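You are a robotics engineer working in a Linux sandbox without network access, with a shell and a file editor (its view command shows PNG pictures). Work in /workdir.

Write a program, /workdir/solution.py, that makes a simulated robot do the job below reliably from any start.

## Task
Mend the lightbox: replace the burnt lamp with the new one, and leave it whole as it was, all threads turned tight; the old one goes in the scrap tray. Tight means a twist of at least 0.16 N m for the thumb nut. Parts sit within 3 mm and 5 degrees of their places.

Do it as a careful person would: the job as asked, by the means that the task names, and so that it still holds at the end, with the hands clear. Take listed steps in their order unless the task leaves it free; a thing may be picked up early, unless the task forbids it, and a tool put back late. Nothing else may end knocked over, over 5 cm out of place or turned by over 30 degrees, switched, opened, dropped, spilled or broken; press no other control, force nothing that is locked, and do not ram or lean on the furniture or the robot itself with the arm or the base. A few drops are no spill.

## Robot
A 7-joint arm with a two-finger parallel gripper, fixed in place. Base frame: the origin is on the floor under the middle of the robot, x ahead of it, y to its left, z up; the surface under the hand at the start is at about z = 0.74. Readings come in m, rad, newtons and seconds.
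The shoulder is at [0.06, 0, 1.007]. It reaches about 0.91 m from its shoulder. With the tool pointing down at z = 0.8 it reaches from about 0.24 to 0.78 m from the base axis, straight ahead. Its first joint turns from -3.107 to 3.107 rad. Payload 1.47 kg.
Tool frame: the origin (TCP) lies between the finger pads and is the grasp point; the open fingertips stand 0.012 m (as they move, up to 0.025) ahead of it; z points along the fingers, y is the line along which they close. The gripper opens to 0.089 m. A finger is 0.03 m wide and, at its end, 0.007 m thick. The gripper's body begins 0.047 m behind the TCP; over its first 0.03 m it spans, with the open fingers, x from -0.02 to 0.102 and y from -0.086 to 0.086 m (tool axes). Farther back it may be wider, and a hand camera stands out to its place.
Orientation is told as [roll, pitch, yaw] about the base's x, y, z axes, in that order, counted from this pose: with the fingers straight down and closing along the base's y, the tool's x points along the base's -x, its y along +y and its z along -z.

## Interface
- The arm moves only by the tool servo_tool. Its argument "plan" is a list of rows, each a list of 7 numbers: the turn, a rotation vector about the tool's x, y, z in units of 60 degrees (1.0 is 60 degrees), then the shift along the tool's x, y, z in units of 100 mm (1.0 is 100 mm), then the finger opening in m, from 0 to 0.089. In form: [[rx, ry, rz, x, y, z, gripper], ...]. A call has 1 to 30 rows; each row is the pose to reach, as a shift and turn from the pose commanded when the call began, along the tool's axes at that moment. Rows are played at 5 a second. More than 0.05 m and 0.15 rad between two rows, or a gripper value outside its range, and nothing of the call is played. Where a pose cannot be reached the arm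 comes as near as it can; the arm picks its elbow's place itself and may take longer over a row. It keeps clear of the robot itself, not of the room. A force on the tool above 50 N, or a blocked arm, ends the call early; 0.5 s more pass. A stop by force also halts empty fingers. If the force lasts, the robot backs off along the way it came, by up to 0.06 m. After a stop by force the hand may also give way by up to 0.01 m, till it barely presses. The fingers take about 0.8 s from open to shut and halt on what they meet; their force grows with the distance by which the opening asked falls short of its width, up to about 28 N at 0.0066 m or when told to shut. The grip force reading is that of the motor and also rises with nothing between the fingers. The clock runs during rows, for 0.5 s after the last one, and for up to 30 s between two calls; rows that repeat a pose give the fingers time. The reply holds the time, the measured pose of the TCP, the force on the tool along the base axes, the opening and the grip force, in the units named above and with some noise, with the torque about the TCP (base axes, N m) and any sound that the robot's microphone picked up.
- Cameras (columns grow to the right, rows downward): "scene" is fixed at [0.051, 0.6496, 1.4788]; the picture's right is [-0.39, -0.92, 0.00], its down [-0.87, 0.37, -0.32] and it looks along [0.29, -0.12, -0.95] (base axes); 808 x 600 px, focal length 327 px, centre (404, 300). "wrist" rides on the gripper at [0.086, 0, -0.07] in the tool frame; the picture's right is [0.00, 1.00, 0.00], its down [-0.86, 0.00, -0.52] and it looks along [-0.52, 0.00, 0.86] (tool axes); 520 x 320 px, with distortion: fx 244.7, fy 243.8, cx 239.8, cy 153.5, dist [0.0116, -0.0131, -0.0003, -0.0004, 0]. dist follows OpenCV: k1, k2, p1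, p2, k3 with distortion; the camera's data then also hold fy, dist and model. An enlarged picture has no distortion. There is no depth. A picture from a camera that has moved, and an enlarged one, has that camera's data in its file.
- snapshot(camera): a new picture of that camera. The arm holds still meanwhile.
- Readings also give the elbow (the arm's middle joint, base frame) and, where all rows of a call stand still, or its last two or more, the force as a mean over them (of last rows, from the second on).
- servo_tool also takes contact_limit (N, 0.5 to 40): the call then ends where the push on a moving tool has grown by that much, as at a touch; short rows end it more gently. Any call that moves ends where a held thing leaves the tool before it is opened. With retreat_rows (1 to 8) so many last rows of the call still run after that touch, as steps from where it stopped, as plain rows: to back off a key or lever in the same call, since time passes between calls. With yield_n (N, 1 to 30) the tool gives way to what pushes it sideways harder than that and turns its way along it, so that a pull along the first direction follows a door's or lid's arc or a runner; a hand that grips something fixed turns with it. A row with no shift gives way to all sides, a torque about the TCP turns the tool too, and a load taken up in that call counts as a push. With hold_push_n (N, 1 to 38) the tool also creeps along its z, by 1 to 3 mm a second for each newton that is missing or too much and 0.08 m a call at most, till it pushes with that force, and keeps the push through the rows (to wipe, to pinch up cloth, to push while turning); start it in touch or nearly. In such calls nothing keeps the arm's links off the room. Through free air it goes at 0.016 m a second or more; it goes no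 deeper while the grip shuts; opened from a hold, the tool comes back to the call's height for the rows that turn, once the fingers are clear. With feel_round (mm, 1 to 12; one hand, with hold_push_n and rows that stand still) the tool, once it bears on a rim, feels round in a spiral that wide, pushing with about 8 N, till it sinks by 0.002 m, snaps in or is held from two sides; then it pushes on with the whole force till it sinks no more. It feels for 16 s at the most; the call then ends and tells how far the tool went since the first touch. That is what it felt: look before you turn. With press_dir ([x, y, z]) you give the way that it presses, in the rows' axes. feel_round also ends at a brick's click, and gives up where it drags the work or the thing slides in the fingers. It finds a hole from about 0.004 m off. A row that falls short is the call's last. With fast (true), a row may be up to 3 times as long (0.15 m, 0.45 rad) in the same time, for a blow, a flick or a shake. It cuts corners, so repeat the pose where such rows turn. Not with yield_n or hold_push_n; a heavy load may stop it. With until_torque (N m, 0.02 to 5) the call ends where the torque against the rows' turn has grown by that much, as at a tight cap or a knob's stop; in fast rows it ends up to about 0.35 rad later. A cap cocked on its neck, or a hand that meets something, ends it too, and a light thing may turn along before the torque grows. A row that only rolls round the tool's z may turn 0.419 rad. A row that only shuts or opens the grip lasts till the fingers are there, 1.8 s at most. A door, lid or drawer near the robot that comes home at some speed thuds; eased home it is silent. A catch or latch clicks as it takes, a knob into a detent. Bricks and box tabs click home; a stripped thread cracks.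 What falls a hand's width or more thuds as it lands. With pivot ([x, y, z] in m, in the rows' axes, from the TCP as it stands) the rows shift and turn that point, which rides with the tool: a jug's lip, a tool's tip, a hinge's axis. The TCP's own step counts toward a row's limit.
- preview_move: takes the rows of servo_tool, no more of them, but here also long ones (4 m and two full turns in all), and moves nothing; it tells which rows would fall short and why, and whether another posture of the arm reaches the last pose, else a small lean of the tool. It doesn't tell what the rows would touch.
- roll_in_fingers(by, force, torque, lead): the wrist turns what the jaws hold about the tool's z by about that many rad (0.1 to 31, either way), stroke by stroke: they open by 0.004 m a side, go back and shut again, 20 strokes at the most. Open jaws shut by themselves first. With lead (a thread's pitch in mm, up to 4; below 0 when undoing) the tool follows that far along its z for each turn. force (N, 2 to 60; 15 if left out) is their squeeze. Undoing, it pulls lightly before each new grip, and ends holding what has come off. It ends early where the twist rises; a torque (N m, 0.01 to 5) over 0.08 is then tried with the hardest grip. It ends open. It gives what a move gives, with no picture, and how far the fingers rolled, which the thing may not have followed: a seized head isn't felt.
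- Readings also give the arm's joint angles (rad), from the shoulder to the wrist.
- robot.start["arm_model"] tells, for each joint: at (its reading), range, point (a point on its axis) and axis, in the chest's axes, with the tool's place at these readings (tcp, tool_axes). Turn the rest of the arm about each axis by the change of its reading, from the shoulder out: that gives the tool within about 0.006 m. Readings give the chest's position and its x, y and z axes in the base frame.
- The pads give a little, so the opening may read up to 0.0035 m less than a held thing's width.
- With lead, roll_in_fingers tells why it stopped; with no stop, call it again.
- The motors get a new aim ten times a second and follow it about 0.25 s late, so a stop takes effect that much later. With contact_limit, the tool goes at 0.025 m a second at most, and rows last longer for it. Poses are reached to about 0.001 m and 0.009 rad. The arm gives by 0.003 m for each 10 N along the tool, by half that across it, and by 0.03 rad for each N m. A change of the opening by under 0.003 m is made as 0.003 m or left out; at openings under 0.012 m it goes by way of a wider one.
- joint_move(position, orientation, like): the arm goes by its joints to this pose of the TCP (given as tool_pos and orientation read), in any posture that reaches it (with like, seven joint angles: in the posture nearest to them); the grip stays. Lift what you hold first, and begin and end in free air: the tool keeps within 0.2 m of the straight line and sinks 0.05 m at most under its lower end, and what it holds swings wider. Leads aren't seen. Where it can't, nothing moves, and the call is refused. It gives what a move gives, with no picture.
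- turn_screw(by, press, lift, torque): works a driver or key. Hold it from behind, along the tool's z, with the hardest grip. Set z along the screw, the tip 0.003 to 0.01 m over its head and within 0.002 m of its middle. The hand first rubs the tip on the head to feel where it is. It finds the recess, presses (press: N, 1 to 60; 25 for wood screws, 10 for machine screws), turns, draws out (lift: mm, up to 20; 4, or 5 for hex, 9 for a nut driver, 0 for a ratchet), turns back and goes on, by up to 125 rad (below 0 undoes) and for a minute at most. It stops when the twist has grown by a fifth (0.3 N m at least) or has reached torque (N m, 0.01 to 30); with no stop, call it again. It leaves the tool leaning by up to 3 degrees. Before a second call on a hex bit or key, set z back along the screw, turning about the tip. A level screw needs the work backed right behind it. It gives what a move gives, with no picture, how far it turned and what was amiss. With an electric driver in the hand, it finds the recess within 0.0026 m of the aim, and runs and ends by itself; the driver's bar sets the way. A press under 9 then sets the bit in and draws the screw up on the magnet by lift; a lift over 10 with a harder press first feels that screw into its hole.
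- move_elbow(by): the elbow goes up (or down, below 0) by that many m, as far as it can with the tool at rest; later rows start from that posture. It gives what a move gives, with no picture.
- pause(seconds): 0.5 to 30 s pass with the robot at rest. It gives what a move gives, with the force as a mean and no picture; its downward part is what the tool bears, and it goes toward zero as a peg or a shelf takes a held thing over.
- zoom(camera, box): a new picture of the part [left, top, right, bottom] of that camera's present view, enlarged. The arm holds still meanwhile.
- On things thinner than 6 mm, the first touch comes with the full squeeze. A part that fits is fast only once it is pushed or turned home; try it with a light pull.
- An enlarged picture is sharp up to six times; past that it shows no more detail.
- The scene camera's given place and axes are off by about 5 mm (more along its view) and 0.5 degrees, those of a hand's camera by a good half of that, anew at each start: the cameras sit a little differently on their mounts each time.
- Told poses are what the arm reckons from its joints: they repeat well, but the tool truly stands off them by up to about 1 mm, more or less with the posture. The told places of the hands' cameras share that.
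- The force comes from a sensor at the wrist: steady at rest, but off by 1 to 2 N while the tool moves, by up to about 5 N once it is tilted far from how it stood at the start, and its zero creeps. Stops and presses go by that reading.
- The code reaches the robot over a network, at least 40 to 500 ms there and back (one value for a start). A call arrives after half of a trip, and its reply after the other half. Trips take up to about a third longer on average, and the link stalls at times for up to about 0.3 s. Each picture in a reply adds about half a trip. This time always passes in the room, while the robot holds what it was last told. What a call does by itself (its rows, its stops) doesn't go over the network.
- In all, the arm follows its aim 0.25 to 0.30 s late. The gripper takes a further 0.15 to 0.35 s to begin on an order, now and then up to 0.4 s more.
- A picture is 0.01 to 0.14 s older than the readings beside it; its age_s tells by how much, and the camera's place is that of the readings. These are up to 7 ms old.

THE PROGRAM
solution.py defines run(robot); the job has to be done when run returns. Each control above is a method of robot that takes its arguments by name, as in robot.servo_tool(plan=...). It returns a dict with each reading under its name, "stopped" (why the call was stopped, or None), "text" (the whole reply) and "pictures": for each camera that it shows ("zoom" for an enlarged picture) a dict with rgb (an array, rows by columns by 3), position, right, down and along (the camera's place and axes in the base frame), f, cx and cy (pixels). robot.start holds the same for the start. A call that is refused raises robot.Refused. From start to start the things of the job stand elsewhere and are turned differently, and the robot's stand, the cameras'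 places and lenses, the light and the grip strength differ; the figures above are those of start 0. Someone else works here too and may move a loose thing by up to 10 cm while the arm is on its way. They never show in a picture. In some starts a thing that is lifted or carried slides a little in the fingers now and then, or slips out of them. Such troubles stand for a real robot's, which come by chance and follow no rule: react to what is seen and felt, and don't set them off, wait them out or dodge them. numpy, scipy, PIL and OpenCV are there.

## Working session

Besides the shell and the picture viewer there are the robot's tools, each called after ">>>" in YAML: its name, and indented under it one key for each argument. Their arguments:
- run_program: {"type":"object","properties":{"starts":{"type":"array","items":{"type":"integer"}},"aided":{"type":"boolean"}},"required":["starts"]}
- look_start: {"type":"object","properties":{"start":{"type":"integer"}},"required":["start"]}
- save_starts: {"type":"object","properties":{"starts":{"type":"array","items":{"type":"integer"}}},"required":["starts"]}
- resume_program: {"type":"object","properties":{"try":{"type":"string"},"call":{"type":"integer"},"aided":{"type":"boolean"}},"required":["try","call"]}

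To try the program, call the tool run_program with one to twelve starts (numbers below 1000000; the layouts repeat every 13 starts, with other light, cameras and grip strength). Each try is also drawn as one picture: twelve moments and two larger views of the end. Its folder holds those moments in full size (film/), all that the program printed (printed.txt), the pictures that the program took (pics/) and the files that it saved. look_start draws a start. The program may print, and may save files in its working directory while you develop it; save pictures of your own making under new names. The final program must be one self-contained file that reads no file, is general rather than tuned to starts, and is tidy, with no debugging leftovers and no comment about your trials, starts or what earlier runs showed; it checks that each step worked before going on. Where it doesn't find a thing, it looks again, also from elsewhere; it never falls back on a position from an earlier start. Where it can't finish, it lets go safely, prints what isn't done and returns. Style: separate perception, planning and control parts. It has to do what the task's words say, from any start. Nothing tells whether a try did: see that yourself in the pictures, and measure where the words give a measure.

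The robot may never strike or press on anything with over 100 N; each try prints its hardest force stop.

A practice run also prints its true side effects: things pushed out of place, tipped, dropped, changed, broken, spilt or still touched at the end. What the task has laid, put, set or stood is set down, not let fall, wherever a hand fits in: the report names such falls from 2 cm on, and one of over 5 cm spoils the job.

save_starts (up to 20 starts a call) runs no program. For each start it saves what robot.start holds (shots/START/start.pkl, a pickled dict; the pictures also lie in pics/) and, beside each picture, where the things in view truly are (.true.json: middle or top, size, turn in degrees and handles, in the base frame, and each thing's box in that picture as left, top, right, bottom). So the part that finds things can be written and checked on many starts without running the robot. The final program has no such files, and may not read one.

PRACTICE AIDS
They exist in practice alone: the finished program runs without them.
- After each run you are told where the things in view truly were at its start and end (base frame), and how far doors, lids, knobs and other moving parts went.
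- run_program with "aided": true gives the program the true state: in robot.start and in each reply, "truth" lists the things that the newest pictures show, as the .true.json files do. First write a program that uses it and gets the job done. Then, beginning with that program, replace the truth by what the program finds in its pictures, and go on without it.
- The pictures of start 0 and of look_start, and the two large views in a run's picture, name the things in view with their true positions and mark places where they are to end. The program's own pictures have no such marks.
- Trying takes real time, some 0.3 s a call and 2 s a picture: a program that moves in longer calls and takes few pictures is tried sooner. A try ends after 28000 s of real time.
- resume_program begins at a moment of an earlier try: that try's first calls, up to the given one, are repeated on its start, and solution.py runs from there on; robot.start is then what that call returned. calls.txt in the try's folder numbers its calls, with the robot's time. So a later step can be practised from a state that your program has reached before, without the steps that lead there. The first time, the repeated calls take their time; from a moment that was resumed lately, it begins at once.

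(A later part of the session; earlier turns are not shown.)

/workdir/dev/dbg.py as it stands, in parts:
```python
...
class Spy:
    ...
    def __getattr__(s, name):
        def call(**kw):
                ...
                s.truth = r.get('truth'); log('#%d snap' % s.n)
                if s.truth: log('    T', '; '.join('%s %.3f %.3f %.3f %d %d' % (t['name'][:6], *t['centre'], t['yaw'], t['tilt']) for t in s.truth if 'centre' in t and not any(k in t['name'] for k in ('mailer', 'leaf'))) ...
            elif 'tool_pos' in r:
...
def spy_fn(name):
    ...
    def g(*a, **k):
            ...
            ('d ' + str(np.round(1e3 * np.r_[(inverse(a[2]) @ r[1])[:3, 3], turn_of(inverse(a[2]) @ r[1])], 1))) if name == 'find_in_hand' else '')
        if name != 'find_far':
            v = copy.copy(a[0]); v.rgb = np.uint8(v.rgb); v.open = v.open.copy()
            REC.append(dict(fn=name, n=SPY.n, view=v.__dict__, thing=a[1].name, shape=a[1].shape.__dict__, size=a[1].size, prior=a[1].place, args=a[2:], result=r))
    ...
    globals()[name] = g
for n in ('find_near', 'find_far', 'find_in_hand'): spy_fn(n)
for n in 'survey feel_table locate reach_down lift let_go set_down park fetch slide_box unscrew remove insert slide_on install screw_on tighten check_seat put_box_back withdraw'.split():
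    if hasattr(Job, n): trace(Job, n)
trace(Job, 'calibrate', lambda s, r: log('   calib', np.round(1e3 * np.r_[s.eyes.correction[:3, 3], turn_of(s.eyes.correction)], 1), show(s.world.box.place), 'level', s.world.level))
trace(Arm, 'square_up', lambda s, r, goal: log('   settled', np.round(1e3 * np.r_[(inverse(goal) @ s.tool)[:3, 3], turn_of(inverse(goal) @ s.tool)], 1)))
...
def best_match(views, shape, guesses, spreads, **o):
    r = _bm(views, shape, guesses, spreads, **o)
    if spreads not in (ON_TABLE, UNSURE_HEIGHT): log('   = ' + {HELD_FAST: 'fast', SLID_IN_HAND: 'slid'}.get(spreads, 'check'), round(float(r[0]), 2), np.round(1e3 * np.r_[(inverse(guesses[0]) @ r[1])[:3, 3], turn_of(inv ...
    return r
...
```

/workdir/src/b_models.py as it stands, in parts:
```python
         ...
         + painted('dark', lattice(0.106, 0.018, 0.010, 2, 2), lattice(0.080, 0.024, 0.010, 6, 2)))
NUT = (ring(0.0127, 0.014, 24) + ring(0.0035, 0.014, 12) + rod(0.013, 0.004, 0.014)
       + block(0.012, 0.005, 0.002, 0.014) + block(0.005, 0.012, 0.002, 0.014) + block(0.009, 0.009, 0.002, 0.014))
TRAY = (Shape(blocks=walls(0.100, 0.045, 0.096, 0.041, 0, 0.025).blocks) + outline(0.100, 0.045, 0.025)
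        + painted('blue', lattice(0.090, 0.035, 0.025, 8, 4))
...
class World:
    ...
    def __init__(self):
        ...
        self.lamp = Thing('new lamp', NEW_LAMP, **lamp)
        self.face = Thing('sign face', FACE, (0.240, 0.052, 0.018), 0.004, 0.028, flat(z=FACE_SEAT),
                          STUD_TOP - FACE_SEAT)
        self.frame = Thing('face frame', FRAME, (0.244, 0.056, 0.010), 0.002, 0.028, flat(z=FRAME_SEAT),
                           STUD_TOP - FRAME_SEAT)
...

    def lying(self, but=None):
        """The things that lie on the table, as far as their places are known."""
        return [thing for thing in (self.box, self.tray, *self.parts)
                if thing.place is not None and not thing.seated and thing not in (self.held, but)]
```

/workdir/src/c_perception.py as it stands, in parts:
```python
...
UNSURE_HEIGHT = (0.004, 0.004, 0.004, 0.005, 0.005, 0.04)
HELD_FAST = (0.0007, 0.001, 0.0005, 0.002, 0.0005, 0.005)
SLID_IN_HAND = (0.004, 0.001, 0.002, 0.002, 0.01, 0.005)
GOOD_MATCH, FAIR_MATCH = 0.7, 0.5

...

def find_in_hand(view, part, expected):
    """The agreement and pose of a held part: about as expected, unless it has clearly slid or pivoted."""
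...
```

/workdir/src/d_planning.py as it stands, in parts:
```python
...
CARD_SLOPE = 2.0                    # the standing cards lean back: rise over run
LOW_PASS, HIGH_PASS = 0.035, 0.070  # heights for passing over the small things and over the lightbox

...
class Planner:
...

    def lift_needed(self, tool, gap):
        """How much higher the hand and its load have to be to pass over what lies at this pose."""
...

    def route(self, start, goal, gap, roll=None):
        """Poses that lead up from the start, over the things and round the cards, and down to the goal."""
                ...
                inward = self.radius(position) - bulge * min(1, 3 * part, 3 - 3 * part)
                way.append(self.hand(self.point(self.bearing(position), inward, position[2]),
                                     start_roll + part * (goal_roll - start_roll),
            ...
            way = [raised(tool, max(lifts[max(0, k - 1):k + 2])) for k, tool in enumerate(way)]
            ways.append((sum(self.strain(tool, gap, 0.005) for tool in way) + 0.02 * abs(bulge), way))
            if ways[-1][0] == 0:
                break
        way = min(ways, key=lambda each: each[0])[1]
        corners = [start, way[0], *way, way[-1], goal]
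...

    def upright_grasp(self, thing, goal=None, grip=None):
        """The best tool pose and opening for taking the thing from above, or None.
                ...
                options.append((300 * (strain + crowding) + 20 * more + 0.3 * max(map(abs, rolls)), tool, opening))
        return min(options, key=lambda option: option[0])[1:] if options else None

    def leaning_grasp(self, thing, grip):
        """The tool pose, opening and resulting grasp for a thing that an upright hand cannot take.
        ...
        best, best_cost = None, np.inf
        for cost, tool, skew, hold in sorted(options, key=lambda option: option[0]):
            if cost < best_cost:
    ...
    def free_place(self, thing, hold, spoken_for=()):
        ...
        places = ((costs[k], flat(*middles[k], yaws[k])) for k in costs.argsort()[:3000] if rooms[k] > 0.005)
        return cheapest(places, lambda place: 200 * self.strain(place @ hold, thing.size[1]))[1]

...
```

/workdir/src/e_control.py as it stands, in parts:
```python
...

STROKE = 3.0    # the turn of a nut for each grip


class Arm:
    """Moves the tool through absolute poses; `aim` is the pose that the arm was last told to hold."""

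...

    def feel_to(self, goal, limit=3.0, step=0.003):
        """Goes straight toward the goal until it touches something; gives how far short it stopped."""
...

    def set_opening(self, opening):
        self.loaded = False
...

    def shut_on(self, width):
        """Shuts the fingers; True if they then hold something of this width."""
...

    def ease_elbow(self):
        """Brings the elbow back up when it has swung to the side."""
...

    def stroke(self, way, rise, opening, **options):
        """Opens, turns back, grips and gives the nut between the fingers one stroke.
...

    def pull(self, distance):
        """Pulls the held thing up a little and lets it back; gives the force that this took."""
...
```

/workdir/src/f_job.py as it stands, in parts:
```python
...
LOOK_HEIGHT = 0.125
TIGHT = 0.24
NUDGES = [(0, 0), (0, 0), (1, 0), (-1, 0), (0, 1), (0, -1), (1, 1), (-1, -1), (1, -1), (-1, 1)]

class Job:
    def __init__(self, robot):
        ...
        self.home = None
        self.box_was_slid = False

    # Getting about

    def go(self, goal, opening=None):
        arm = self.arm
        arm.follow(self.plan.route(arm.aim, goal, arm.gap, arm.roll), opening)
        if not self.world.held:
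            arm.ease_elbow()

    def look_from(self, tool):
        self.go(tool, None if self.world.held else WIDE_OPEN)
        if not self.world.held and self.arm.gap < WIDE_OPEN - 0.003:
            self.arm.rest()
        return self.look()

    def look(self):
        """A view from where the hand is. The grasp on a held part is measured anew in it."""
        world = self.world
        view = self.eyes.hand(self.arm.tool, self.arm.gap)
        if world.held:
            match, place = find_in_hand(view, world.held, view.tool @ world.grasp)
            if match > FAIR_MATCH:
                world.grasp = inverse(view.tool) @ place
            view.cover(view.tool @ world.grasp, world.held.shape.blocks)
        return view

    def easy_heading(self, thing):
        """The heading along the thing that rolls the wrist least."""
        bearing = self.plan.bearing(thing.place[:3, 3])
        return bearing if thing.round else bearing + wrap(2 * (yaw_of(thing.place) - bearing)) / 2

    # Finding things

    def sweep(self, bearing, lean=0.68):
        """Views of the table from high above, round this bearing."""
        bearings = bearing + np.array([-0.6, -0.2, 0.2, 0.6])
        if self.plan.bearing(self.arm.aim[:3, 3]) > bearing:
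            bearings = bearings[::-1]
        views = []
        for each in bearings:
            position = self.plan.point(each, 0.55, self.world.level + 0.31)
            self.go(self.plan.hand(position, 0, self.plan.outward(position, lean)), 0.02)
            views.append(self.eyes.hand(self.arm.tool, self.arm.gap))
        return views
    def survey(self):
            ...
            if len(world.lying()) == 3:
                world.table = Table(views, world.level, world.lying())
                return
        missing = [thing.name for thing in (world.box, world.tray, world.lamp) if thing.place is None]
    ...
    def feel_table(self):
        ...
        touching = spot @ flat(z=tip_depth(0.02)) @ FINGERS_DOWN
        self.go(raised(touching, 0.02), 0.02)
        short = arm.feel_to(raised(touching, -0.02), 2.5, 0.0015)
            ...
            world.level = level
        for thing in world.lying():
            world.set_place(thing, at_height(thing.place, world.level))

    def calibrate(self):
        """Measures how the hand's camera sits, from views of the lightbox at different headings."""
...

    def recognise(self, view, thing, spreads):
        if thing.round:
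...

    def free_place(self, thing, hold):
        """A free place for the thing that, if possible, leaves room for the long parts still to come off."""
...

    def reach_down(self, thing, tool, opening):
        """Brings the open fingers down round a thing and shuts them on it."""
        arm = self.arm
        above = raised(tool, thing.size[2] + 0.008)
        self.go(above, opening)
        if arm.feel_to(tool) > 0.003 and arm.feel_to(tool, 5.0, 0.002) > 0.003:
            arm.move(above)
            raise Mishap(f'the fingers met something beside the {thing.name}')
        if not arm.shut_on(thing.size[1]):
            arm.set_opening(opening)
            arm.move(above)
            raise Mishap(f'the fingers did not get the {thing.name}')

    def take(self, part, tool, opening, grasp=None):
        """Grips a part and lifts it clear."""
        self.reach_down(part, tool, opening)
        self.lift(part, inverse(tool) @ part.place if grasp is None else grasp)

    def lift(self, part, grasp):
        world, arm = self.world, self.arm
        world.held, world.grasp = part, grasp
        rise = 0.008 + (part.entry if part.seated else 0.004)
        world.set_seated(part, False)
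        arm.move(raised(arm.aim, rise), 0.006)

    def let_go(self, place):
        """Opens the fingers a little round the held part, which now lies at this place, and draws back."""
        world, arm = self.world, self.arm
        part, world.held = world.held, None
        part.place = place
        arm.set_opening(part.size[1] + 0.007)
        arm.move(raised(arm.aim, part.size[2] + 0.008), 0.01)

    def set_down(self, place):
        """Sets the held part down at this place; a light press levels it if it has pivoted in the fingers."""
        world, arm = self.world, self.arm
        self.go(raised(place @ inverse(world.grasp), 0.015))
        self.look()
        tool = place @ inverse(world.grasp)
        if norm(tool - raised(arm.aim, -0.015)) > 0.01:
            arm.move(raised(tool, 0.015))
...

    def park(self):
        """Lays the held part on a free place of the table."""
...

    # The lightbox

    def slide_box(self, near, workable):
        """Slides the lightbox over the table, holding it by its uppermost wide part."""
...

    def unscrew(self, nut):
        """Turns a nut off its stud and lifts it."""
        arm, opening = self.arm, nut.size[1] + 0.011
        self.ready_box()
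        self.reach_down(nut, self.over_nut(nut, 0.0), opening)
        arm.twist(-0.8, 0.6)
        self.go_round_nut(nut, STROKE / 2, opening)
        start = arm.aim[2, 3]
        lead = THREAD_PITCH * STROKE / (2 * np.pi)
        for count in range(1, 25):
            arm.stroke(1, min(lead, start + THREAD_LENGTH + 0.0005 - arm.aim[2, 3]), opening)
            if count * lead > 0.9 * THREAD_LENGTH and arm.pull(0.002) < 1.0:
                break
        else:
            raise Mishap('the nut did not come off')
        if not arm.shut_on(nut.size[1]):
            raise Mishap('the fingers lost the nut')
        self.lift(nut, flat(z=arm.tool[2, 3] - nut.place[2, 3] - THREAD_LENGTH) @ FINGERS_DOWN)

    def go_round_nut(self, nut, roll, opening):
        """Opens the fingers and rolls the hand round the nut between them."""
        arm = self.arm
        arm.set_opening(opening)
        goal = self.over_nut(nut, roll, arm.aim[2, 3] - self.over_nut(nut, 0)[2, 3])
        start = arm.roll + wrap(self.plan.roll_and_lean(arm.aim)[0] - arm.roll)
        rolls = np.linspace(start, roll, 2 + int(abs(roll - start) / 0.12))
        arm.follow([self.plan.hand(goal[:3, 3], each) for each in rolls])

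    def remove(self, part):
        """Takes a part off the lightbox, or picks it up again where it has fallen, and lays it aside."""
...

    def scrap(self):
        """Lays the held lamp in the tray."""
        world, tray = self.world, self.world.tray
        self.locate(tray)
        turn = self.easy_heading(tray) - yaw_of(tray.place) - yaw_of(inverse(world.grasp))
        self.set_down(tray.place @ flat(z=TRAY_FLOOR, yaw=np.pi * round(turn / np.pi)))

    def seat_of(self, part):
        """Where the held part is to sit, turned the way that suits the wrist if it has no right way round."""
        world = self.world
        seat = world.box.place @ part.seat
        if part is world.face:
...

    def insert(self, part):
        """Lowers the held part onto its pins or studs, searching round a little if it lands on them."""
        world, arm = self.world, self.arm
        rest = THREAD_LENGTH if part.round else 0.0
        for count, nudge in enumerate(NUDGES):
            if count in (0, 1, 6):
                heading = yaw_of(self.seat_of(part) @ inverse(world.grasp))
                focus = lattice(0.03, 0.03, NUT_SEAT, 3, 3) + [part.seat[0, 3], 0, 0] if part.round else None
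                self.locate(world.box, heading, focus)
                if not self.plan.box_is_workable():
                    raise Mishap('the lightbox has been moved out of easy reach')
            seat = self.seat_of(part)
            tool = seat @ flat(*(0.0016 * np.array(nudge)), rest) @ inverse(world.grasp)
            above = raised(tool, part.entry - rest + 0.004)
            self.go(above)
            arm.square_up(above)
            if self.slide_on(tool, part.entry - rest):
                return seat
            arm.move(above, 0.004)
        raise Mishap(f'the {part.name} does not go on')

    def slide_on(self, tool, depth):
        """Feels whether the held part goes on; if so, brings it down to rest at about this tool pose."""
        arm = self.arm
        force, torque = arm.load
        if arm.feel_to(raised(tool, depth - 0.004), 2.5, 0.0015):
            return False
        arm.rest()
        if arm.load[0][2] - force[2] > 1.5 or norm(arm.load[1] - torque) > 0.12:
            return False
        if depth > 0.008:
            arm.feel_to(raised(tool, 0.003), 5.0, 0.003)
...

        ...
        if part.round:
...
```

```bash
cd /workdir; cp -r src /tmp/src_018; cat > /tmp/e1.py <<'E'
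exec(open('/workdir/dev/ed.py').read())
# models
between(B,'NUT = (ring','TRAY = (','''NUT = (ring(0.0121, 0.014, 24) + ring(0.0037, 0.014, 12) + rod(0.013, 0.004, 0.013)
       + block(0.012, 0.005, 0.002, 0.013) + block(0.005, 0.012, 0.002, 0.013) + block(0.009, 0.009, 0.002, 0.013))
''')
sub(B,'0.004, 0.028, flat(z=FACE_SEAT)','0.004, 0.014, flat(z=FACE_SEAT)')
sub(B,'0.002, 0.028, flat(z=FRAME_SEAT)','0.002, 0.014, flat(z=FRAME_SEAT)')
sub(B,'''    def lying(self, but=None):
        """The things that lie on the table, as far as their places are known."""
''','''    def lying(self, but=None):
        """The things that are neither on the lightbox nor in the hand, as far as their places are known."""
''')
# perception
between(C,'HELD_FAST = (','GOOD_MATCH,','''ASKEW = (0.004, 0.004, 0.004, 0.05, 0.05, 0.04)
HELD_FAST = (0.0007, 0.0007, 0.0005, 0.002, 0.0005, 0.005)
SLID_IN_HAND = (0.0007, 0.0007, 0.002, 0.002, 0.015, 0.005)
NEAR_SEAT = (0.002, 0.002, 0.003, 0.02, 0.02, 0.01)
''')
between(C,'def find_in_hand','def calibrate','''def find_astray(views, thing, reach):
    """The agreement and pose of a part within `reach` that may lie askew or on top of something."""
    turns = [0.0] if thing.round else np.arange(-np.pi / 2, np.pi / 2, 0.006 / thing.size[0])
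    matches = [best_match(views, thing.shape, [guess], UNSURE_HEIGHT) for height in np.arange(0, 0.06, 0.007)
               for guess in candidates(views, thing.shape, raised(thing.place, height), reach, 0.002, turns, 2)]
    matches.sort(key=lambda match: -match[0])
    if thing.round or matches[0][0] > GOOD_MATCH + 0.1:
        return matches[0]
    guesses = [place @ pose(turn=(0, pitch, 0)) for _, place in matches[:4] for pitch in (0, 0.1, -0.1, 0.2, -0.2)]
    return best_match(views, thing.shape, guesses, ASKEW, reaches=(8, 6, 5, 4, 3, 2, 2, 1.5))


def find_in_hand(view, part, expected):
    """The agreement and pose of a held part: as expected, unless it has clearly slid down in the fingers."""
    fast = best_match([view], part.shape, [expected], HELD_FAST)
    if fast[0] > GOOD_MATCH + 0.15:
        return fast
    pinch = carried(view.tool, [0, 0, tip_depth(part.size[1]) - 0.005])
    overhang = np.cross(UP, expected[:3, 3] - pinch)
    guesses = [pose(pinch - drop * UP, sag * overhang) @ pose(-pinch) @ expected
               for drop in (0.0, 0.0025, 0.005, 0.008) for sag in ((0,) if part.round else (0, 2, 4))]
    slid = best_match([view], part.shape, guesses, SLID_IN_HAND)
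    return slid if slid[0] > max(FAIR_MATCH + 0.1, fast[0] + 0.08) else fast


''')
# planning
sub(D,'LOW_PASS, HIGH_PASS = 0.035, 0.070  # heights for passing over the small things and over the lightbox','PASS_HEIGHT = 0.070                 # of the fingertips and their load, for passing over the things')
between(D,'    def lift_needed','    def route','''    def passing(self, tool, gap):
        """This pose, raised as far as the hand and its load need for passing over the things."""
        world = self.world
        points = [finger_points(gap), HAND_BODY]
        if world.held:
            points.append(carried(world.grasp, world.held.footprint()))
        return raised(tool, max(0.0, world.level + PASS_HEIGHT - carried(tool, np.vstack(points))[:, 2].min()))

''')
between(D,'                way.append(self.hand(','            ways.append(','''                tool = self.hand(self.point(self.bearing(position), inward, position[2]),
                                 start_roll + part * (goal_roll - start_roll),
                                 start_lean + part * (goal_lean - start_lean))
                way.append(self.passing(tool, gap))
''')
sub(D,"way = min(ways, key=lambda each: each[0])[1]","way = min(ways, key=cost_of)[1]")
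between(D,'    def upright_grasp','    def leaning_grasp','''    def upright_grasp(self, thing, goal=None):
        """The best tool pose and opening for taking the thing from above, or None.

        With a goal, the hand has to be able to bring the thing there too.
        """
        if thing.round:
            square_on = self.bearing(thing.place[:3, 3]) - yaw_of(thing.place)
            holds = [(square_on + roll, 0.0, 0.0) for roll in np.arange(-4, 5) * 0.4]
        else:
            holds = [(heading, np.cos(heading) * (thing.shift + more), more)
                     for heading in (0, np.pi) for more in (0, 0.02, 0.04)]
        options = []
        for (heading, shift, more), higher in itertools.product(holds, (0, 0.003, 0.006)):
            if higher and thing.grip + higher > thing.size[2] - 0.0045:
                continue
            hold = self.grip_pose(thing, heading, shift, grip=thing.grip + higher)
            tool = thing.place @ hold
            opening, crowding = self.opening_for(thing, tool)
            strain = self.strain(tool, opening, 0.02)
            rolls = [self.roll_and_lean(tool)[0]]
            if goal is not None:
                strain += self.strain(goal @ hold, opening, 0.02)
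                rolls.append(self.roll_and_lean(goal @ hold)[0])
            if strain < 0.005:
                cost = 300 * (strain + crowding) + 150 * higher + 20 * more + 0.3 * max(map(abs, rolls))
                options.append((cost, tool, opening))
        return min(options, key=cost_of)[1:] if options else None

''')
sub(D,"for cost, tool, skew, hold in sorted(options, key=lambda option: option[0]):","for cost, tool, skew, hold in sorted(options, key=cost_of):")
sub(D,"        return min(options, key=lambda option: option[0])[1:]\n\n    def room","        return min(options, key=cost_of)[1:]\n\n    def room")
sub(D,"        return cheapest(places, lambda place: 200 * self.strain(place @ hold, thing.size[1]))[1]",
"""        gap = thing.size[1] + 0.016
        return cheapest(places, lambda place: 200 * self.strain(place @ hold, gap)
                        + 500 * self.crowding(place @ hold, gap, thing))[1]""")
# control
sub(E_,'''STROKE = 3.0    # the turn of a nut for each grip
''','''STROKE = 3.0            # the turn of a nut for each grip
NUT_PLAY = 0.011        # how much wider than a nut the fingers open between strokes
SPIRAL_PITCH = 0.0012
GIVE = 0.0003           # how far the arm gives along the tool, for each newton
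''')
between(E_,'    def feel_to','    def set_opening','''    def trim_aim(self, tool):
        """Corrects the drift of the aim by a measured pose of the resting tool."""
        self.aim = pose(0.6 * (tool[:3, 3] - self.aim[:3, 3])) @ self.aim

    def feel_to(self, goal, limit=3.0, step=0.003):
        """Goes straight toward the goal until it touches something; True if it did."""
        start = self.aim
        if self.play(straight(start, goal, step), contact_limit=limit):
            return False
        if "row's line" in self.reading['text']:
            way = goal[:3, 3] - start[:3, 3]
            part = (self.tool[:3, 3] - start[:3, 3]) @ way / (way @ way + 1e-12)
            self.aim = pose(part * way) @ start @ pose(turn=np.clip(part, 0, 1) * turn_of(inverse(start) @ goal))
        return True

    def wiggle(self, inner, outer):
        """Presses lightly while it spirals from one radius out to another, and comes back to the middle."""
        start = self.aim
        radii = np.sqrt(np.linspace(inner ** 2, outer ** 2, 26)[1:])
        way = [start @ flat(radius * np.cos(turn), radius * np.sin(turn), 0, 0.008 * np.sin(2.1 * k))
               for k, (radius, turn) in enumerate(zip(radii, 2 * np.pi * radii / SPIRAL_PITCH))]
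        force = self.load[0][2]
        if self.play(way + straight(way[-1], start, outer / 2.9) + [start] * 2, hold_push_n=3.0):
            self.aim = at_height(start, self.tool[2, 3] - GIVE * np.clip(self.load[0][2] - force, 0, 3))

''')
between(E_,'    def shut_on','    def ease_elbow','''    def grips(self, thing):
        return thing.size[1] - 0.004 < self.gap < norm(thing.size[1:]) + 0.002

    def shut_on(self, thing):
        """Shuts the fingers; True if they then hold something as thick as this thing."""
        self.set_opening(0.0)
        self.loaded = self.grips(thing)
        return self.loaded

''')
between(E_,'    def stroke','    def pull','''    def stroke(self, nut, way, rise, **options):
        """Opens, turns back, grips and gives the nut between the fingers one stroke.

        `way` is 1 for undoing and -1 for doing up. The hand stands where the stroke is to end,
        `rise` short of its height there. False if the stroke was stopped.
        """
        end = self.aim
        back = [end @ flat(yaw=way * STROKE * k / 8) for k in range(9)]
        self.loaded = False
        self.play(back + back[-1:], [nut.size[1] + NUT_PLAY] * 9 + [0.0])
        done = self.play([raised(tool, rise * k / 8) for k, tool in enumerate(back[::-1])], **options)
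        if not self.grips(nut):
            raise Mishap('the nut is not between the fingers')
        return done

    def twist(self, by, torque):
        """Turns the nut with the hardest grip; True if the twist rose to the torque. It ends open."""
        self.loaded = False
        self.reading = self.robot.roll_in_fingers(by=by, force=40, torque=torque,
                                                  lead=float(np.sign(by)) * THREAD_PITCH * 1000)
        self.aim, self.opening = self.tool, min(self.gap, WIDE_OPEN)
        why = self.reading['stopped'] or ''
        if 'nothing' in why:
            raise Mishap('the nut is not between the fingers')
        return 'rose to the torque' in why

''')
E
python /tmp/e1.py; cat dev/mock.py; cat dev/mk.sh
```

```text
"""Runs solution.py (with harness) against a kinematic mock with perfect perception."""
import sys,os,pickle,glob,json,numpy as np
os.makedirs('/tmp/mock',exist_ok=True); os.chdir('/tmp/mock')
src=open('/workdir/solution.py').read(); main,_,har=src.partition('# ---- development harness')
LAY={0:((.442,.549,-14),(.673,.468,-91),(.225,.518,90),(.39,.801,11)),1:((.631,.099,-20),(.845,.035,-155),(.455,.278,45),(.781,.422,-60)),
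2:((.712,.123,-5),(.64,-.059,149),(.49,.243,45),(.878,.316,-41)),3:((.643,.233,-81),(.722,.03,-154),(.384,.349,45),None),
4:((.709,.06,0),(.886,-.097,68),(.525,.207,45),(.868,.271,-41)),5:((.698,.063,19),(.838,-.027,-120),(.561,.243,45),None),
6:((.553,.182,-34),(.75,.223,-81),(.455,.419,45),None),7:((.728,-.108,-63),(.909,-.006,22),(.557,.096,33),None),
8:((.318,.603,17),(.378,.408,-14),(.068,.531,79),(.246,.822,-7)),9:((.749,.144,-46),(.895,-.066,28),(.561,.243,45),(.986,.262,-49)),
10:((.644,-.085,-29),(.718,.078,79),(.607,.207,37),None),11:((.637,.187,-65),(.527,.045,33),(.384,.349,45),(.753,.41,-54)),12:((.632,.003,-25),(.715,.206,-45),(.525,.278,45),(.842,.375,-49))}
def go(S):
    G={}; exec(compile(main,'solution.py','exec'),G); g=type('g',(),{k:staticmethod(v) if callable(v) and not isinstance(v,type) else v for k,v in G.items() if not k.startswith('__')})
    flat,inv=G['flat'],np.linalg.inv; Rot=G['Rotation']
    st=pickle.load(open(f'/workdir/shots/{S}/start.pkl','rb')); st.pop('truth',None)
    P=lambda t:flat(t[0],t[1],0.74,np.radians(t[2]))
    truth=dict(zip(['lightbox','new lamp','scrap tray'],map(P,LAY[S][:3])))
    G['find_far']=lambda views,thing,around,reach:(0.9,truth[thing.name])
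    G['find_near']=lambda view,thing,reach,heights=0,spreads=0:(0.9,thing.place)
    G['find_in_hand']=lambda view,part,e:(0.9,e)
    G['calibrate']=lambda v,s,sh,l:(np.eye(4),s[0])
    G['best_match']=lambda v,sh,gs,sp,**o:(0.9,gs[0])
    T=G['Table']; init=T.__init__
    def tinit(self,views,level,things,*a):
        init(self,[],level,things,*a)
        recs=[f for f in sorted(glob.glob('/workdir/runs/*/rec.pkl')) if int(f.split('start')[1].split('/')[0])%13==S]
        for f in recs[::-1]:
            t=pickle.load(open(f,'rb'))['table']
            if t: self.__dict__.update({k:np.float32(v) for k,v in t.items()}); return
        self.bare=np.full(self.bare.shape,1.0); self.tall=np.full(self.bare.shape,1.0)
    T.__init__=tinit
    J=G['Job']; ji=J.__init__
    def jinit(self,r): ji(self,r); R.job=self
    J.__init__=jinit
    class Robot:
        class Refused(Exception): pass
        start=st
        def __init__(s): s.T=G['tool_pose'](st); s.gap=0.0887; s.t=0; s.mount=inv(s.T)@G['View'](st['pictures']['wrist'],np.eye(4)).told; s.roll=-st['joint angles'][6]; s.minspare=1; s.maxroll=0
        def reply(s,stopped=None):
            e=Rot.from_matrix(s.T[:3,:3]@np.diag([-1,1,-1])).as_euler('xyz')
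            return dict(stopped=stopped,text='',t=round(s.t,1),tool_pos=s.T[:3,3].round(4).tolist(),orientation=e.round(4).tolist(),ft_force=[0,0,0],moment=[0,0,0],finger_gap=s.gap,finger_force=0,**{'joint angles':[0,0,0,0,0,0,round(-s.roll,2)]})
        def support(s,T):
            w=s.job.world
            if not w.held: return T[2,3]-G['tip_depth'](s.gap)-0.74
            p=T@w.grasp; seat=w.box.place@w.held.seat
            if G['apart'](p,seat)<0.003: return p[2,3]-seat[2,3]-(0.006 if w.held.round else 0)
            return p[2,3]-0.74-(0.004 if G['apart'](p,w.tray.place)<0.03 else 0)
        def servo_tool(s,plan,contact_limit=None,until_torque=None,**o):
            assert 1<=len(plan)<=30; T0=s.T; prev=T0; s.t+=0.7
            for r in plan:
                T=T0@G['pose'](np.array(r[3:6])*0.1,np.array(r[:3])*np.pi/3); d=inv(prev)@T; tv=G['turn_of'](d)
                roll_only=np.linalg.norm(tv[:2])<0.01 and np.linalg.norm(d[:3,3])<0.002
                assert np.linalg.norm(d[:3,3])<=0.05 and np.linalg.norm(tv)<=(0.419 if roll_only else 0.15) and 0<=r[6]<=0.089,(d,r)
                prev=s.T=T; s.t+=0.2; pl=s.job.plan
                s.roll+=G['wrap'](pl.roll_and_lean(T)[0]-s.roll); s.maxroll=max(s.maxroll,abs(s.roll)*(s.t>10)); s.minspare=min(s.minspare,pl.spare_reach(T)); pl.spare_reach(T)<0.003 and G.get("log",print)("SHORT",round(pl.spare_reach(T),3),T[:3,3].round(3))
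                if contact_limit and s.support(T)<0: return s.reply('touch')
                if r[6]>0: s.gap=r[6]
                elif not s.job.arm.loaded:
                    f=sys._getframe()
                    while f and f.f_code.co_name!='shut_on': f=f.f_back
                    s.gap=f.f_locals['width'] if f else 0.026
            return s.reply()
        def roll_in_fingers(s,by,**o):
            s.T=s.T@flat(yaw=min(by,0.5)); s.gap=0.039; s.roll-=min(by,0.5); return s.reply('the twist at the wrist rose to the torque asked for' if by>0 else None)
        def move_elbow(s,by): return s.reply()
        def snapshot(s,camera):
            p=dict(st['pictures'][camera]); c=s.T@s.mount
            if camera=='wrist': p.update(position=c[:3,3],right=c[:3,0],down=c[:3,1],along=c[:3,2])
            return dict(pictures={camera:p})
    R=Robot()
    if har: exec(compile('\n'*main.count('\n')+'#'+har,'solution.py','exec'),G)
    print('== layout',S); G['run'](R); print('   min spare %.3f max roll %.2f'%(R.minspare,R.maxroll),'slid' if R.job.box_was_slid else '')
    if har: os.replace('log.txt',f'log{S}.txt')
for S in map(int,sys.argv[1:]): go(S)
#!/bin/bash
cat /workdir/src/[a-z]_*.py > /workdir/solution.py
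[ "$1" != final ] && cat /workdir/dev/dbg.py >> /workdir/solution.py
python -c "compile(open('/workdir/solution.py').read(),'s','exec')"; wc -l /workdir/solution.py
```

```bash
cd /workdir; cat > /tmp/e2.py <<'E'
exec(open('/workdir/dev/ed.py').read())
between(F,'TIGHT = 0.24','class Job','''TIGHT, BARELY_TIGHT = 0.24, 0.2
ON_BY = 0.0035          # how far a part has to be down its studs or pins to count as on them
HEAVIEST_PART = 2.3     # newtons


''')
between(F,'    def go(self','    def easy_heading','''    def go(self, goal, opening=None):
        arm = self.arm
        arm.follow(self.plan.route(arm.aim, goal, arm.gap, arm.roll), opening)

    def hover(self, goal, opening=None):
        """Goes to the passing height over the goal."""
        self.go(self.plan.passing(goal, min(self.arm.gap, opening or WIDE_OPEN)), opening)

    def lower_to(self, goal, slow_part, limit, step):
        """Feels its way down to the goal, slowly for the last part; True if it touched something."""
        arm, near = self.arm, raised(goal, slow_part)
        if near[2, 3] < arm.aim[2, 3] and arm.feel_to(near, 5.0, 0.005):
            return True
        return arm.feel_to(goal, limit, step)

    def look_from(self, tool):
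        self.hover(tool, None if self.world.held else WIDE_OPEN)
        if not self.world.held:
            self.arm.ease_elbow()
            if self.arm.gap < WIDE_OPEN - 0.003:
                self.arm.rest()
        return self.look()

    def look(self):
        """A view from where the hand is. The grasp on a held part is measured anew in it."""
        world = self.world
        view = self.eyes.hand(self.arm.tool, self.arm.gap)
        self.arm.trim_aim(view.tool)
        if world.held:
            match, place = find_in_hand(view, world.held, view.tool @ world.grasp)
            if match > FAIR_MATCH:
                world.grasp = inverse(view.tool) @ place
            view.cover(view.tool @ world.grasp, world.held.shape.blocks)
        return view

''')
sub(F,'def sweep(self, bearing, lean=0.68):','def sweep(self, bearing, lean, radius=0.55):')
sub(F,"""self.plan.point(each, 0.55, self.world.level + 0.31)
            self.go(self.plan.hand(position, 0, self.plan.outward(position, lean)), 0.02)
""","""self.plan.point(each, radius, self.world.level + 0.31)
            self.go(self.plan.hand(position, 0, self.plan.outward(position, lean)), 0.02)
            self.arm.ease_elbow()
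""")
sub(F,"""                world.table = Table(views, world.level, world.lying())
""","""                views += self.sweep(plan.bearing(world.tray.place[:3, 3] + world.box.place[:3, 3]), 0.35, 0.40)
                world.table = Table(views, world.level, world.lying())
""")
sub(F,"plan.bearing(world.tray.place[:3, 3] + world.box.place[:3, 3])","plan.bearing(mean_pose([world.tray.place, world.box.place])[:3, 3])")
sub(F,"""                views += self.sweep(plan.bearing(mean_pose([world.tray.place, world.box.place])[:3, 3]), 0.35, 0.40)
""","""                between = (world.box.place[:3, 3] + world.tray.place[:3, 3]) / 2
                views += self.sweep(plan.bearing(between), 0.35, 0.40)
""")
between(F,"        self.go(raised(touching, 0.02), 0.02)","        for thing in world.lying():","""        self.hover(touching, 0.02)
        touched = self.lower_to(raised(touching, -0.02), 0.04, 2.5, 0.0015)
        level = arm.tool[2, 3] - tip_depth(0.02)
        arm.move(raised(arm.aim, 0.02))
        if touched and abs(level - world.level) < 0.016:
            world.level = level
""")
between(F,'    def recognise','    def free_place','''    def hide_others(self, view, thing):
        """Leaves out of the view whatever might pass for a nut, if a nut is sought."""
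        if thing.round:
            for other in self.world.nuts:
                if other is not thing:
                    view.cover(other.place, other.shape.blocks)

    def recognise(self, view, thing, spreads):
        self.hide_others(view, thing)
        near = find_near(view, thing, 0.012, spreads=spreads)
        if near[0] > GOOD_MATCH:
            return near
        return max(near, find_near(view, thing, 0.15, spreads=spreads), key=lambda match: match[0])

    def search(self, part):
        """The pose of a part that may have fallen anywhere near its last place, from views of two sides."""
        world, field = self.world, self.eyes.field(WIDE_OPEN, self.world)
        part.place = levelled(part.place, world.level)
        matches = []
        for reach, height in ((0.06, 0.16), (0.20, 0.26)):
            spots = carried(part.place, part.footprint(0.7 * reach, 0.02))
            views = []
            for turn in (-0.7, 0.7):
                heading = self.easy_heading(part) + turn
                views.append(self.look_from(self.plan.vantage(field, spots, heading, height, WIDE_OPEN, (0, turn))))
                self.hide_others(views[-1], part)
            matches.append(find_astray(views, part, reach))
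            if matches[-1][0] > GOOD_MATCH:
                break
        match, place = max(matches, key=lambda match: match[0])
        if match < FAIR_MATCH:
            raise Mishap(f'the {part.name} is not to be seen')
        return place

''')
between(F,'    def reach_down','    def park','''    def reach_down(self, thing, tool, opening):
        """Brings the open fingers down round a thing and shuts them on it; gives how far off they are."""
        arm = self.arm
        self.hover(tool, opening)
        self.free_force = arm.load[0]
        if self.lower_to(tool, thing.size[2], 3.0, 0.003) and arm.tool[2, 3] - tool[2, 3] > 0.002:
            arm.feel_to(tool, 5.0, 0.002)
        fingertips = carried(inverse(thing.place) @ arm.tool, finger_points(thing.size[1]))[:, 2].min()
        if fingertips > thing.size[2] - 0.004:
            raise Mishap(f'the fingers met something beside the {thing.name}')
        if not arm.shut_on(thing):
            arm.set_opening(opening)
            raise Mishap(f'the fingers did not get the {thing.name}')
        off = inverse(tool) @ arm.tool
        return pose(off[:3, 3] * [1, 0, 1], turn_of(off) * [0, 1, 0])

    def take(self, part, tool, opening, grasp=None):
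        """Grips a part and lifts it clear."""
        off = self.reach_down(part, tool, opening)
        self.lift(part, inverse(off) @ (inverse(tool) @ part.place if grasp is None else grasp))

    def lift(self, part, grasp):
        """Lifts the gripped part off its seat or the table, and makes sure that nothing comes along."""
        world, arm = self.world, self.arm
        world.held, world.grasp = part, grasp
        start, seated = arm.aim, part.seated
        world.set_seated(part, False)
        arm.move(raised(start, 0.008 + (part.entry if seated else 0.004)), 0.006)
        if self.free_force[2] - arm.load[0][2] > HEAVIEST_PART:
            arm.move(start, 0.004)
            world.set_seated(part, seated)
            self.let_go(part.place)
            raise Mishap(f'something came up with the {part.name}')

    def let_go(self, place):
        """Opens the fingers a little round the held part, which now lies at this place, and draws back."""
        world, arm = self.world, self.arm
        part, world.held = world.held, None
        part.place = place
        arm.set_opening(max(arm.gap, part.size[1]) + 0.007)
        arm.move(raised(arm.aim, part.size[2] + 0.008), 0.01)

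    def set_down(self, place):
        """Sets the held part down at this place; a light press levels it if it has pivoted in the fingers."""
        world, arm = self.world, self.arm
        self.hover(place @ inverse(world.grasp))
        self.look()
        tool = place @ inverse(world.grasp)
        self.hover(tool)
        if not self.lower_to(raised(tool, -0.012), 0.025, 4.0, 0.0015) or arm.tool[2, 3] - tool[2, 3] > 0.010:
            arm.move(raised(arm.aim, 0.02))
            world.held.place = place
            world.table.rule_out(world.held)
            raise Mishap(f'the {world.held.name} found no level footing')
        self.let_go(place)

''')
sub(F,"        self.box_was_slid = False\n","        self.box_was_slid = False\n        self.free_force = np.zeros(3)\n")
sub(F,"""    # The lightbox

""",'''    def recover(self, part):
        """Finds a part again after a mishap. One that lies neither in its seat nor flat is picked up."""
        world = self.world
        if part.seated and self.sits_right(part):
            return
        world.set_seated(part, False)
        place, seat = self.search(part), world.box.place @ part.seat
        part.place = levelled(place, place[2, 3])
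        if part.round and apart(place, seat) < 0.004:
            part.place = seat
            world.set_seated(part, True)
        elif abs(place[2, 3] - world.level) < 0.003 and tilt_of(place) < 0.05:
            part.place = levelled(place, world.level)
        else:
            part.place = part.place @ pose(turn=(0, -np.arcsin(place[2, 0]), 0))
            grasp = self.plan.upright_grasp(part) or self.plan.leaning_grasp(part, 0.003)
            if grasp is None:
                raise NotDone(f'the {part.name} has fallen out of reach')
            self.take(part, *grasp)

    # The lightbox

''')
between(F,'    def unscrew','    def remove','''    def unscrew(self, nut):
        """Turns a nut off its stud and lifts it."""
        arm = self.arm
        self.ready_box()
        self.reach_down(nut, self.over_nut(nut, 0.0), nut.size[1] + NUT_PLAY)
        arm.twist(-0.8, 0.6)
        self.go_round_nut(nut, STROKE / 2, 0.0)
        top = self.over_nut(nut, 0.0, THREAD_LENGTH + 0.0005)[2, 3]
        for count in range(1, 25):
            arm.stroke(nut, 1, min(STROKE_LEAD, top - arm.aim[2, 3]))
            if count * STROKE_LEAD > 0.9 * THREAD_LENGTH and arm.pull(0.002) < 1.0:
                break
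        else:
            raise Mishap('the nut did not come off')
        if not arm.shut_on(nut):
            raise Mishap('the fingers lost the nut')
        self.lift(nut, flat(z=arm.tool[2, 3] - nut.place[2, 3] - THREAD_LENGTH) @ FINGERS_DOWN)

    def go_round_nut(self, nut, roll, rise):
        """Opens the fingers and rolls the hand round the nut between them, which stands `rise` above its seat."""
        arm = self.arm
        arm.set_opening(nut.size[1] + NUT_PLAY)
        start = arm.roll + wrap(self.plan.roll_and_lean(arm.aim)[0] - arm.roll)
        way = [self.over_nut(nut, each, rise) for each in np.linspace(start, roll, 2 + int(abs(roll - start) / 0.12))]
        arm.follow(straight(arm.aim, way[0], 0.003) + way[1:])

''')
between(F,'    def scrap','    def seat_of','''    def scrap(self):
        """Lays the held lamp in the tray and checks that it lies there."""
        world, tray, lamp = self.world, self.world.tray, self.world.held
        self.locate(tray)
        turn = self.easy_heading(tray) - yaw_of(tray.place) - yaw_of(inverse(world.grasp))
        self.set_down(tray.place @ flat(z=TRAY_FLOOR, yaw=np.pi * round(turn / np.pi)))
        match, place = find_near(self.locate(tray), lamp, 0.02, spreads=UNSURE_HEIGHT)
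        if match < FAIR_MATCH or tray.distance(carried(place, lamp.footprint(0.002))).max() > 0:
            raise Mishap(f'the {lamp.name} does not lie in the tray')

''')
between(F,'    def insert','    def install','''    def insert(self, part):
        """Lowers the held part onto its pins or studs."""
        world = self.world
        rest = THREAD_LENGTH if part.round else 0.0
        focus = lattice(0.03, 0.03, NUT_SEAT, 3, 3) + [part.seat[0, 3], 0, 0] if part.round else None
        for _ in range(3):
            self.locate(world.box, yaw_of(self.seat_of(part) @ inverse(world.grasp)), focus)
            if not self.plan.box_is_workable():
                raise Mishap('the lightbox has been moved out of easy reach')
            if self.slide_on(raised(self.seat_of(part), rest) @ inverse(world.grasp), part.entry - rest):
                part.place = levelled(self.arm.tool @ world.grasp, world.level + part.seat[2, 3])
                world.set_seated(part, True)
                return
        raise Mishap(f'the {part.name} does not go on')

    def slide_on(self, tool, depth):
        """Feels the held part onto its studs and `depth` down them, to about this pose. True if it went on."""
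        arm = self.arm

        def sunk():
            return tool[2, 3] + depth - arm.tool[2, 3]

        self.hover(tool)
        arm.square_up(arm.aim)
        self.lower_to(raised(tool, depth - 0.005), 0.012, 2.5, 0.0015)
        for inner, outer in ((0.0, 0.0028), (0.0, 0.0015), (0.0028, 0.004)):
            if -0.007 < sunk() < ON_BY:
                arm.wiggle(inner, outer)
        for _ in range(3):
            if sunk() >= ON_BY:
                touched = self.lower_to(raised(tool, -0.005), 0.008, 4.0, 0.0015)
                if not touched:
                    break
                if sunk() > depth - 0.002:
                    return True
                arm.wiggle(0.0, 0.001)
        arm.move(at_height(arm.aim, max(arm.aim[2, 3], tool[2, 3] + depth) + 0.008), 0.004)
        return False

''')
between(F,'        part.place = self.insert(part)','    # The whole','''        self.insert(part)
        if part.round:
            world.held = None
            self.screw_on(part)
        else:
            self.let_go(part.place)
        if not self.sits_right(part):
            raise Mishap(f'the {part.name} does not sit right')

    def screw_on(self, nut):
        """Runs the nut between the fingers down its thread and tightens it."""
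        arm = self.arm
        self.go_round_nut(nut, -STROKE / 2, THREAD_LENGTH)
        for _ in range(int(THREAD_LENGTH / STROKE_LEAD) - 1):
            if not arm.stroke(nut, -1, -STROKE_LEAD, until_torque=0.3):
                break
        for torque in [TIGHT] * 6 + [BARELY_TIGHT] * 2:
            self.go_round_nut(nut, 1.2, 0.0005)
            if arm.twist(3.0, torque):
                arm.set_opening(nut.size[1] + NUT_PLAY)
                arm.move(raised(arm.aim, 0.02), 0.01)
                return
        raise Mishap('the nut does not get tight')

    def sits_right(self, part):
        view = self.locate(self.world.box)
        match, place = best_match([view], part.shape, [part.place], NEAR_SEAT)
        return match > FAIR_MATCH and norm(place[:3, 3] - part.place[:3, 3]) < 0.003

''')
between(F,'    def attempt','    def steps','''    def attempt(self, step, *parts):
        """Runs a step. After a mishap it finds the step's part again and runs the step anew."""
        world, arm = self.world, self.arm
        for count in range(TRIES):
            try:
                if count and parts and not world.held:
                    self.recover(*parts)
                return step(*parts)
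            except (Mishap, self.robot.Refused) as mishap:
                print(f'Mishap: {mishap}')
                trouble = str(mishap)
            if world.held and not arm.loaded:
                world.held.place, world.held = arm.tool @ world.grasp, None
            if not world.held and arm.opening == 0:
                arm.set_opening(min(WIDE_OPEN, arm.gap + 0.01))
        raise NotDone(trouble)

''')
sub(F,"""        if arm.opening == 0:
            arm.set_opening(min(WIDE_OPEN, arm.gap + 0.01))
        position""","""        position""")
sub(F,"HEAVIEST_PART = 2.3     # newtons\n","HEAVIEST_PART = 2.3     # newtons\nTRIES = 8\n")
sub(E_,"NUT_PLAY = 0.011 ","STROKE_LEAD = THREAD_PITCH * STROKE / (2 * np.pi)\nNUT_PLAY = 0.011 ")
E
python /tmp/e2.py
python - <<'E'
p='/workdir/dev/mock.py'; s=open(p).read()
s=s.replace("s.gap=f.f_locals['width'] if f else 0.026","s.gap=f.f_locals['thing'].size[1] if f else 0.026")
s=s.replace("    G['calibrate']=","    G['find_astray']=lambda views,thing,reach:(0.9,thing.place@flat(z=0.02))\n    G['calibrate']=")
s=s.replace("if contact_limit and s.support(T)<0: return s.reply('touch')","if contact_limit and s.support(T)<0: return s.reply(\"touch\")\n                if s.job.world.held and s.job.arm.loaded and os.environ.get('SLIP') and np.random.rand()<float(os.environ['SLIP']): s.gap=0; return s.reply('left the tool')")
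s=s.replace("return dict(stopped=stopped,text='',","return dict(stopped=stopped,text=\"row's line\" if stopped=='touch' else '',")
open(p,'w').write(s)
p='/workdir/dev/dbg.py'; s=open(p).read()
s=s.replace("('mailer', 'leaf')","('mailer',)").replace("t['yaw'], t['tilt'])","t['yaw'], t.get('tilt', 0))")
s=s.replace("tighten check_seat","sits_right recover search scrap")
s=s.replace("for n in ('find_near', 'find_far', 'find_in_hand'): spy_fn(n)","for n in ('find_near', 'find_far', 'find_in_hand', 'find_astray'): spy_fn(n)")
s=s.replace("""        if name != 'find_far':
            v = copy.copy(a[0]);""","""        for v in ([] if name == 'find_far' else a[0] if name == 'find_astray' else [a[0]]):
            v = copy.copy(v);""")
s=s.replace("if spreads not in (ON_TABLE, UNSURE_HEIGHT)","if spreads not in (ON_TABLE, UNSURE_HEIGHT, ASKEW)")
s=s.replace("trace(Job, 'calibrate'","trace(Arm, 'wiggle')\ntrace(Job, 'calibrate'")
open(p,'w').write(s)
E
dev/mk.sh; time python dev/mock.py 0 1 2 3 4 5 6 7 8 9 10 11 12; grep -c SHORT /tmp/mock/log*.txt | grep -v ":0"
```

```text
1784 /workdir/solution.py
== layout 0
The lightbox is mended.
calls 345 sim 740.5 real 16
   min spare 0.012 max roll 2.22 slid
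== layout 1
The lightbox is mended.
calls 325 sim 681.5 real 15
   min spare 0.029 max roll 2.23 
== layout 2
The lightbox is mended.
calls 330 sim 707.1 real 15
   min spare 0.013 max roll 2.24 slid
== layout 3
The lightbox is mended.
calls 312 sim 666.1 real 12
   min spare 0.033 max roll 2.16 
== layout 4
The lightbox is mended.
calls 341 sim 725.5 real 16
   min spare 0.016 max roll 2.24 slid
== layout 5
The lightbox is mended.
calls 341 sim 717.1 real 15
   min spare 0.014 max roll 2.29 slid
== layout 6
The lightbox is mended.
calls 327 sim 691.5 real 14
   min spare 0.013 max roll 2.15 
== layout 7
The lightbox is mended.
calls 343 sim 729.5 real 16
   min spare 0.015 max roll 2.24 slid
== layout 8
The lightbox is mended.
calls 329 sim 700.6 real 17
   min spare 0.020 max roll 2.20 slid
== layout 9
The lightbox is mended.
calls 346 sim 747.8 real 13
   min spare 0.015 max roll 2.22 slid
== layout 10
The lightbox is mended.
calls 327 sim 691.2 real 15
   min spare 0.031 max roll 2.20 slid
== layout 11
The lightbox is mended.
calls 315 sim 699.2 real 12
   min spare 0.037 max roll 2.16 
== layout 12
The lightbox is mended.
calls 312 sim 668.7 real 14
   min spare 0.026 max roll 2.23 
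real	3m12.932s
user	3m10.297s
sys	0m1.095s
```

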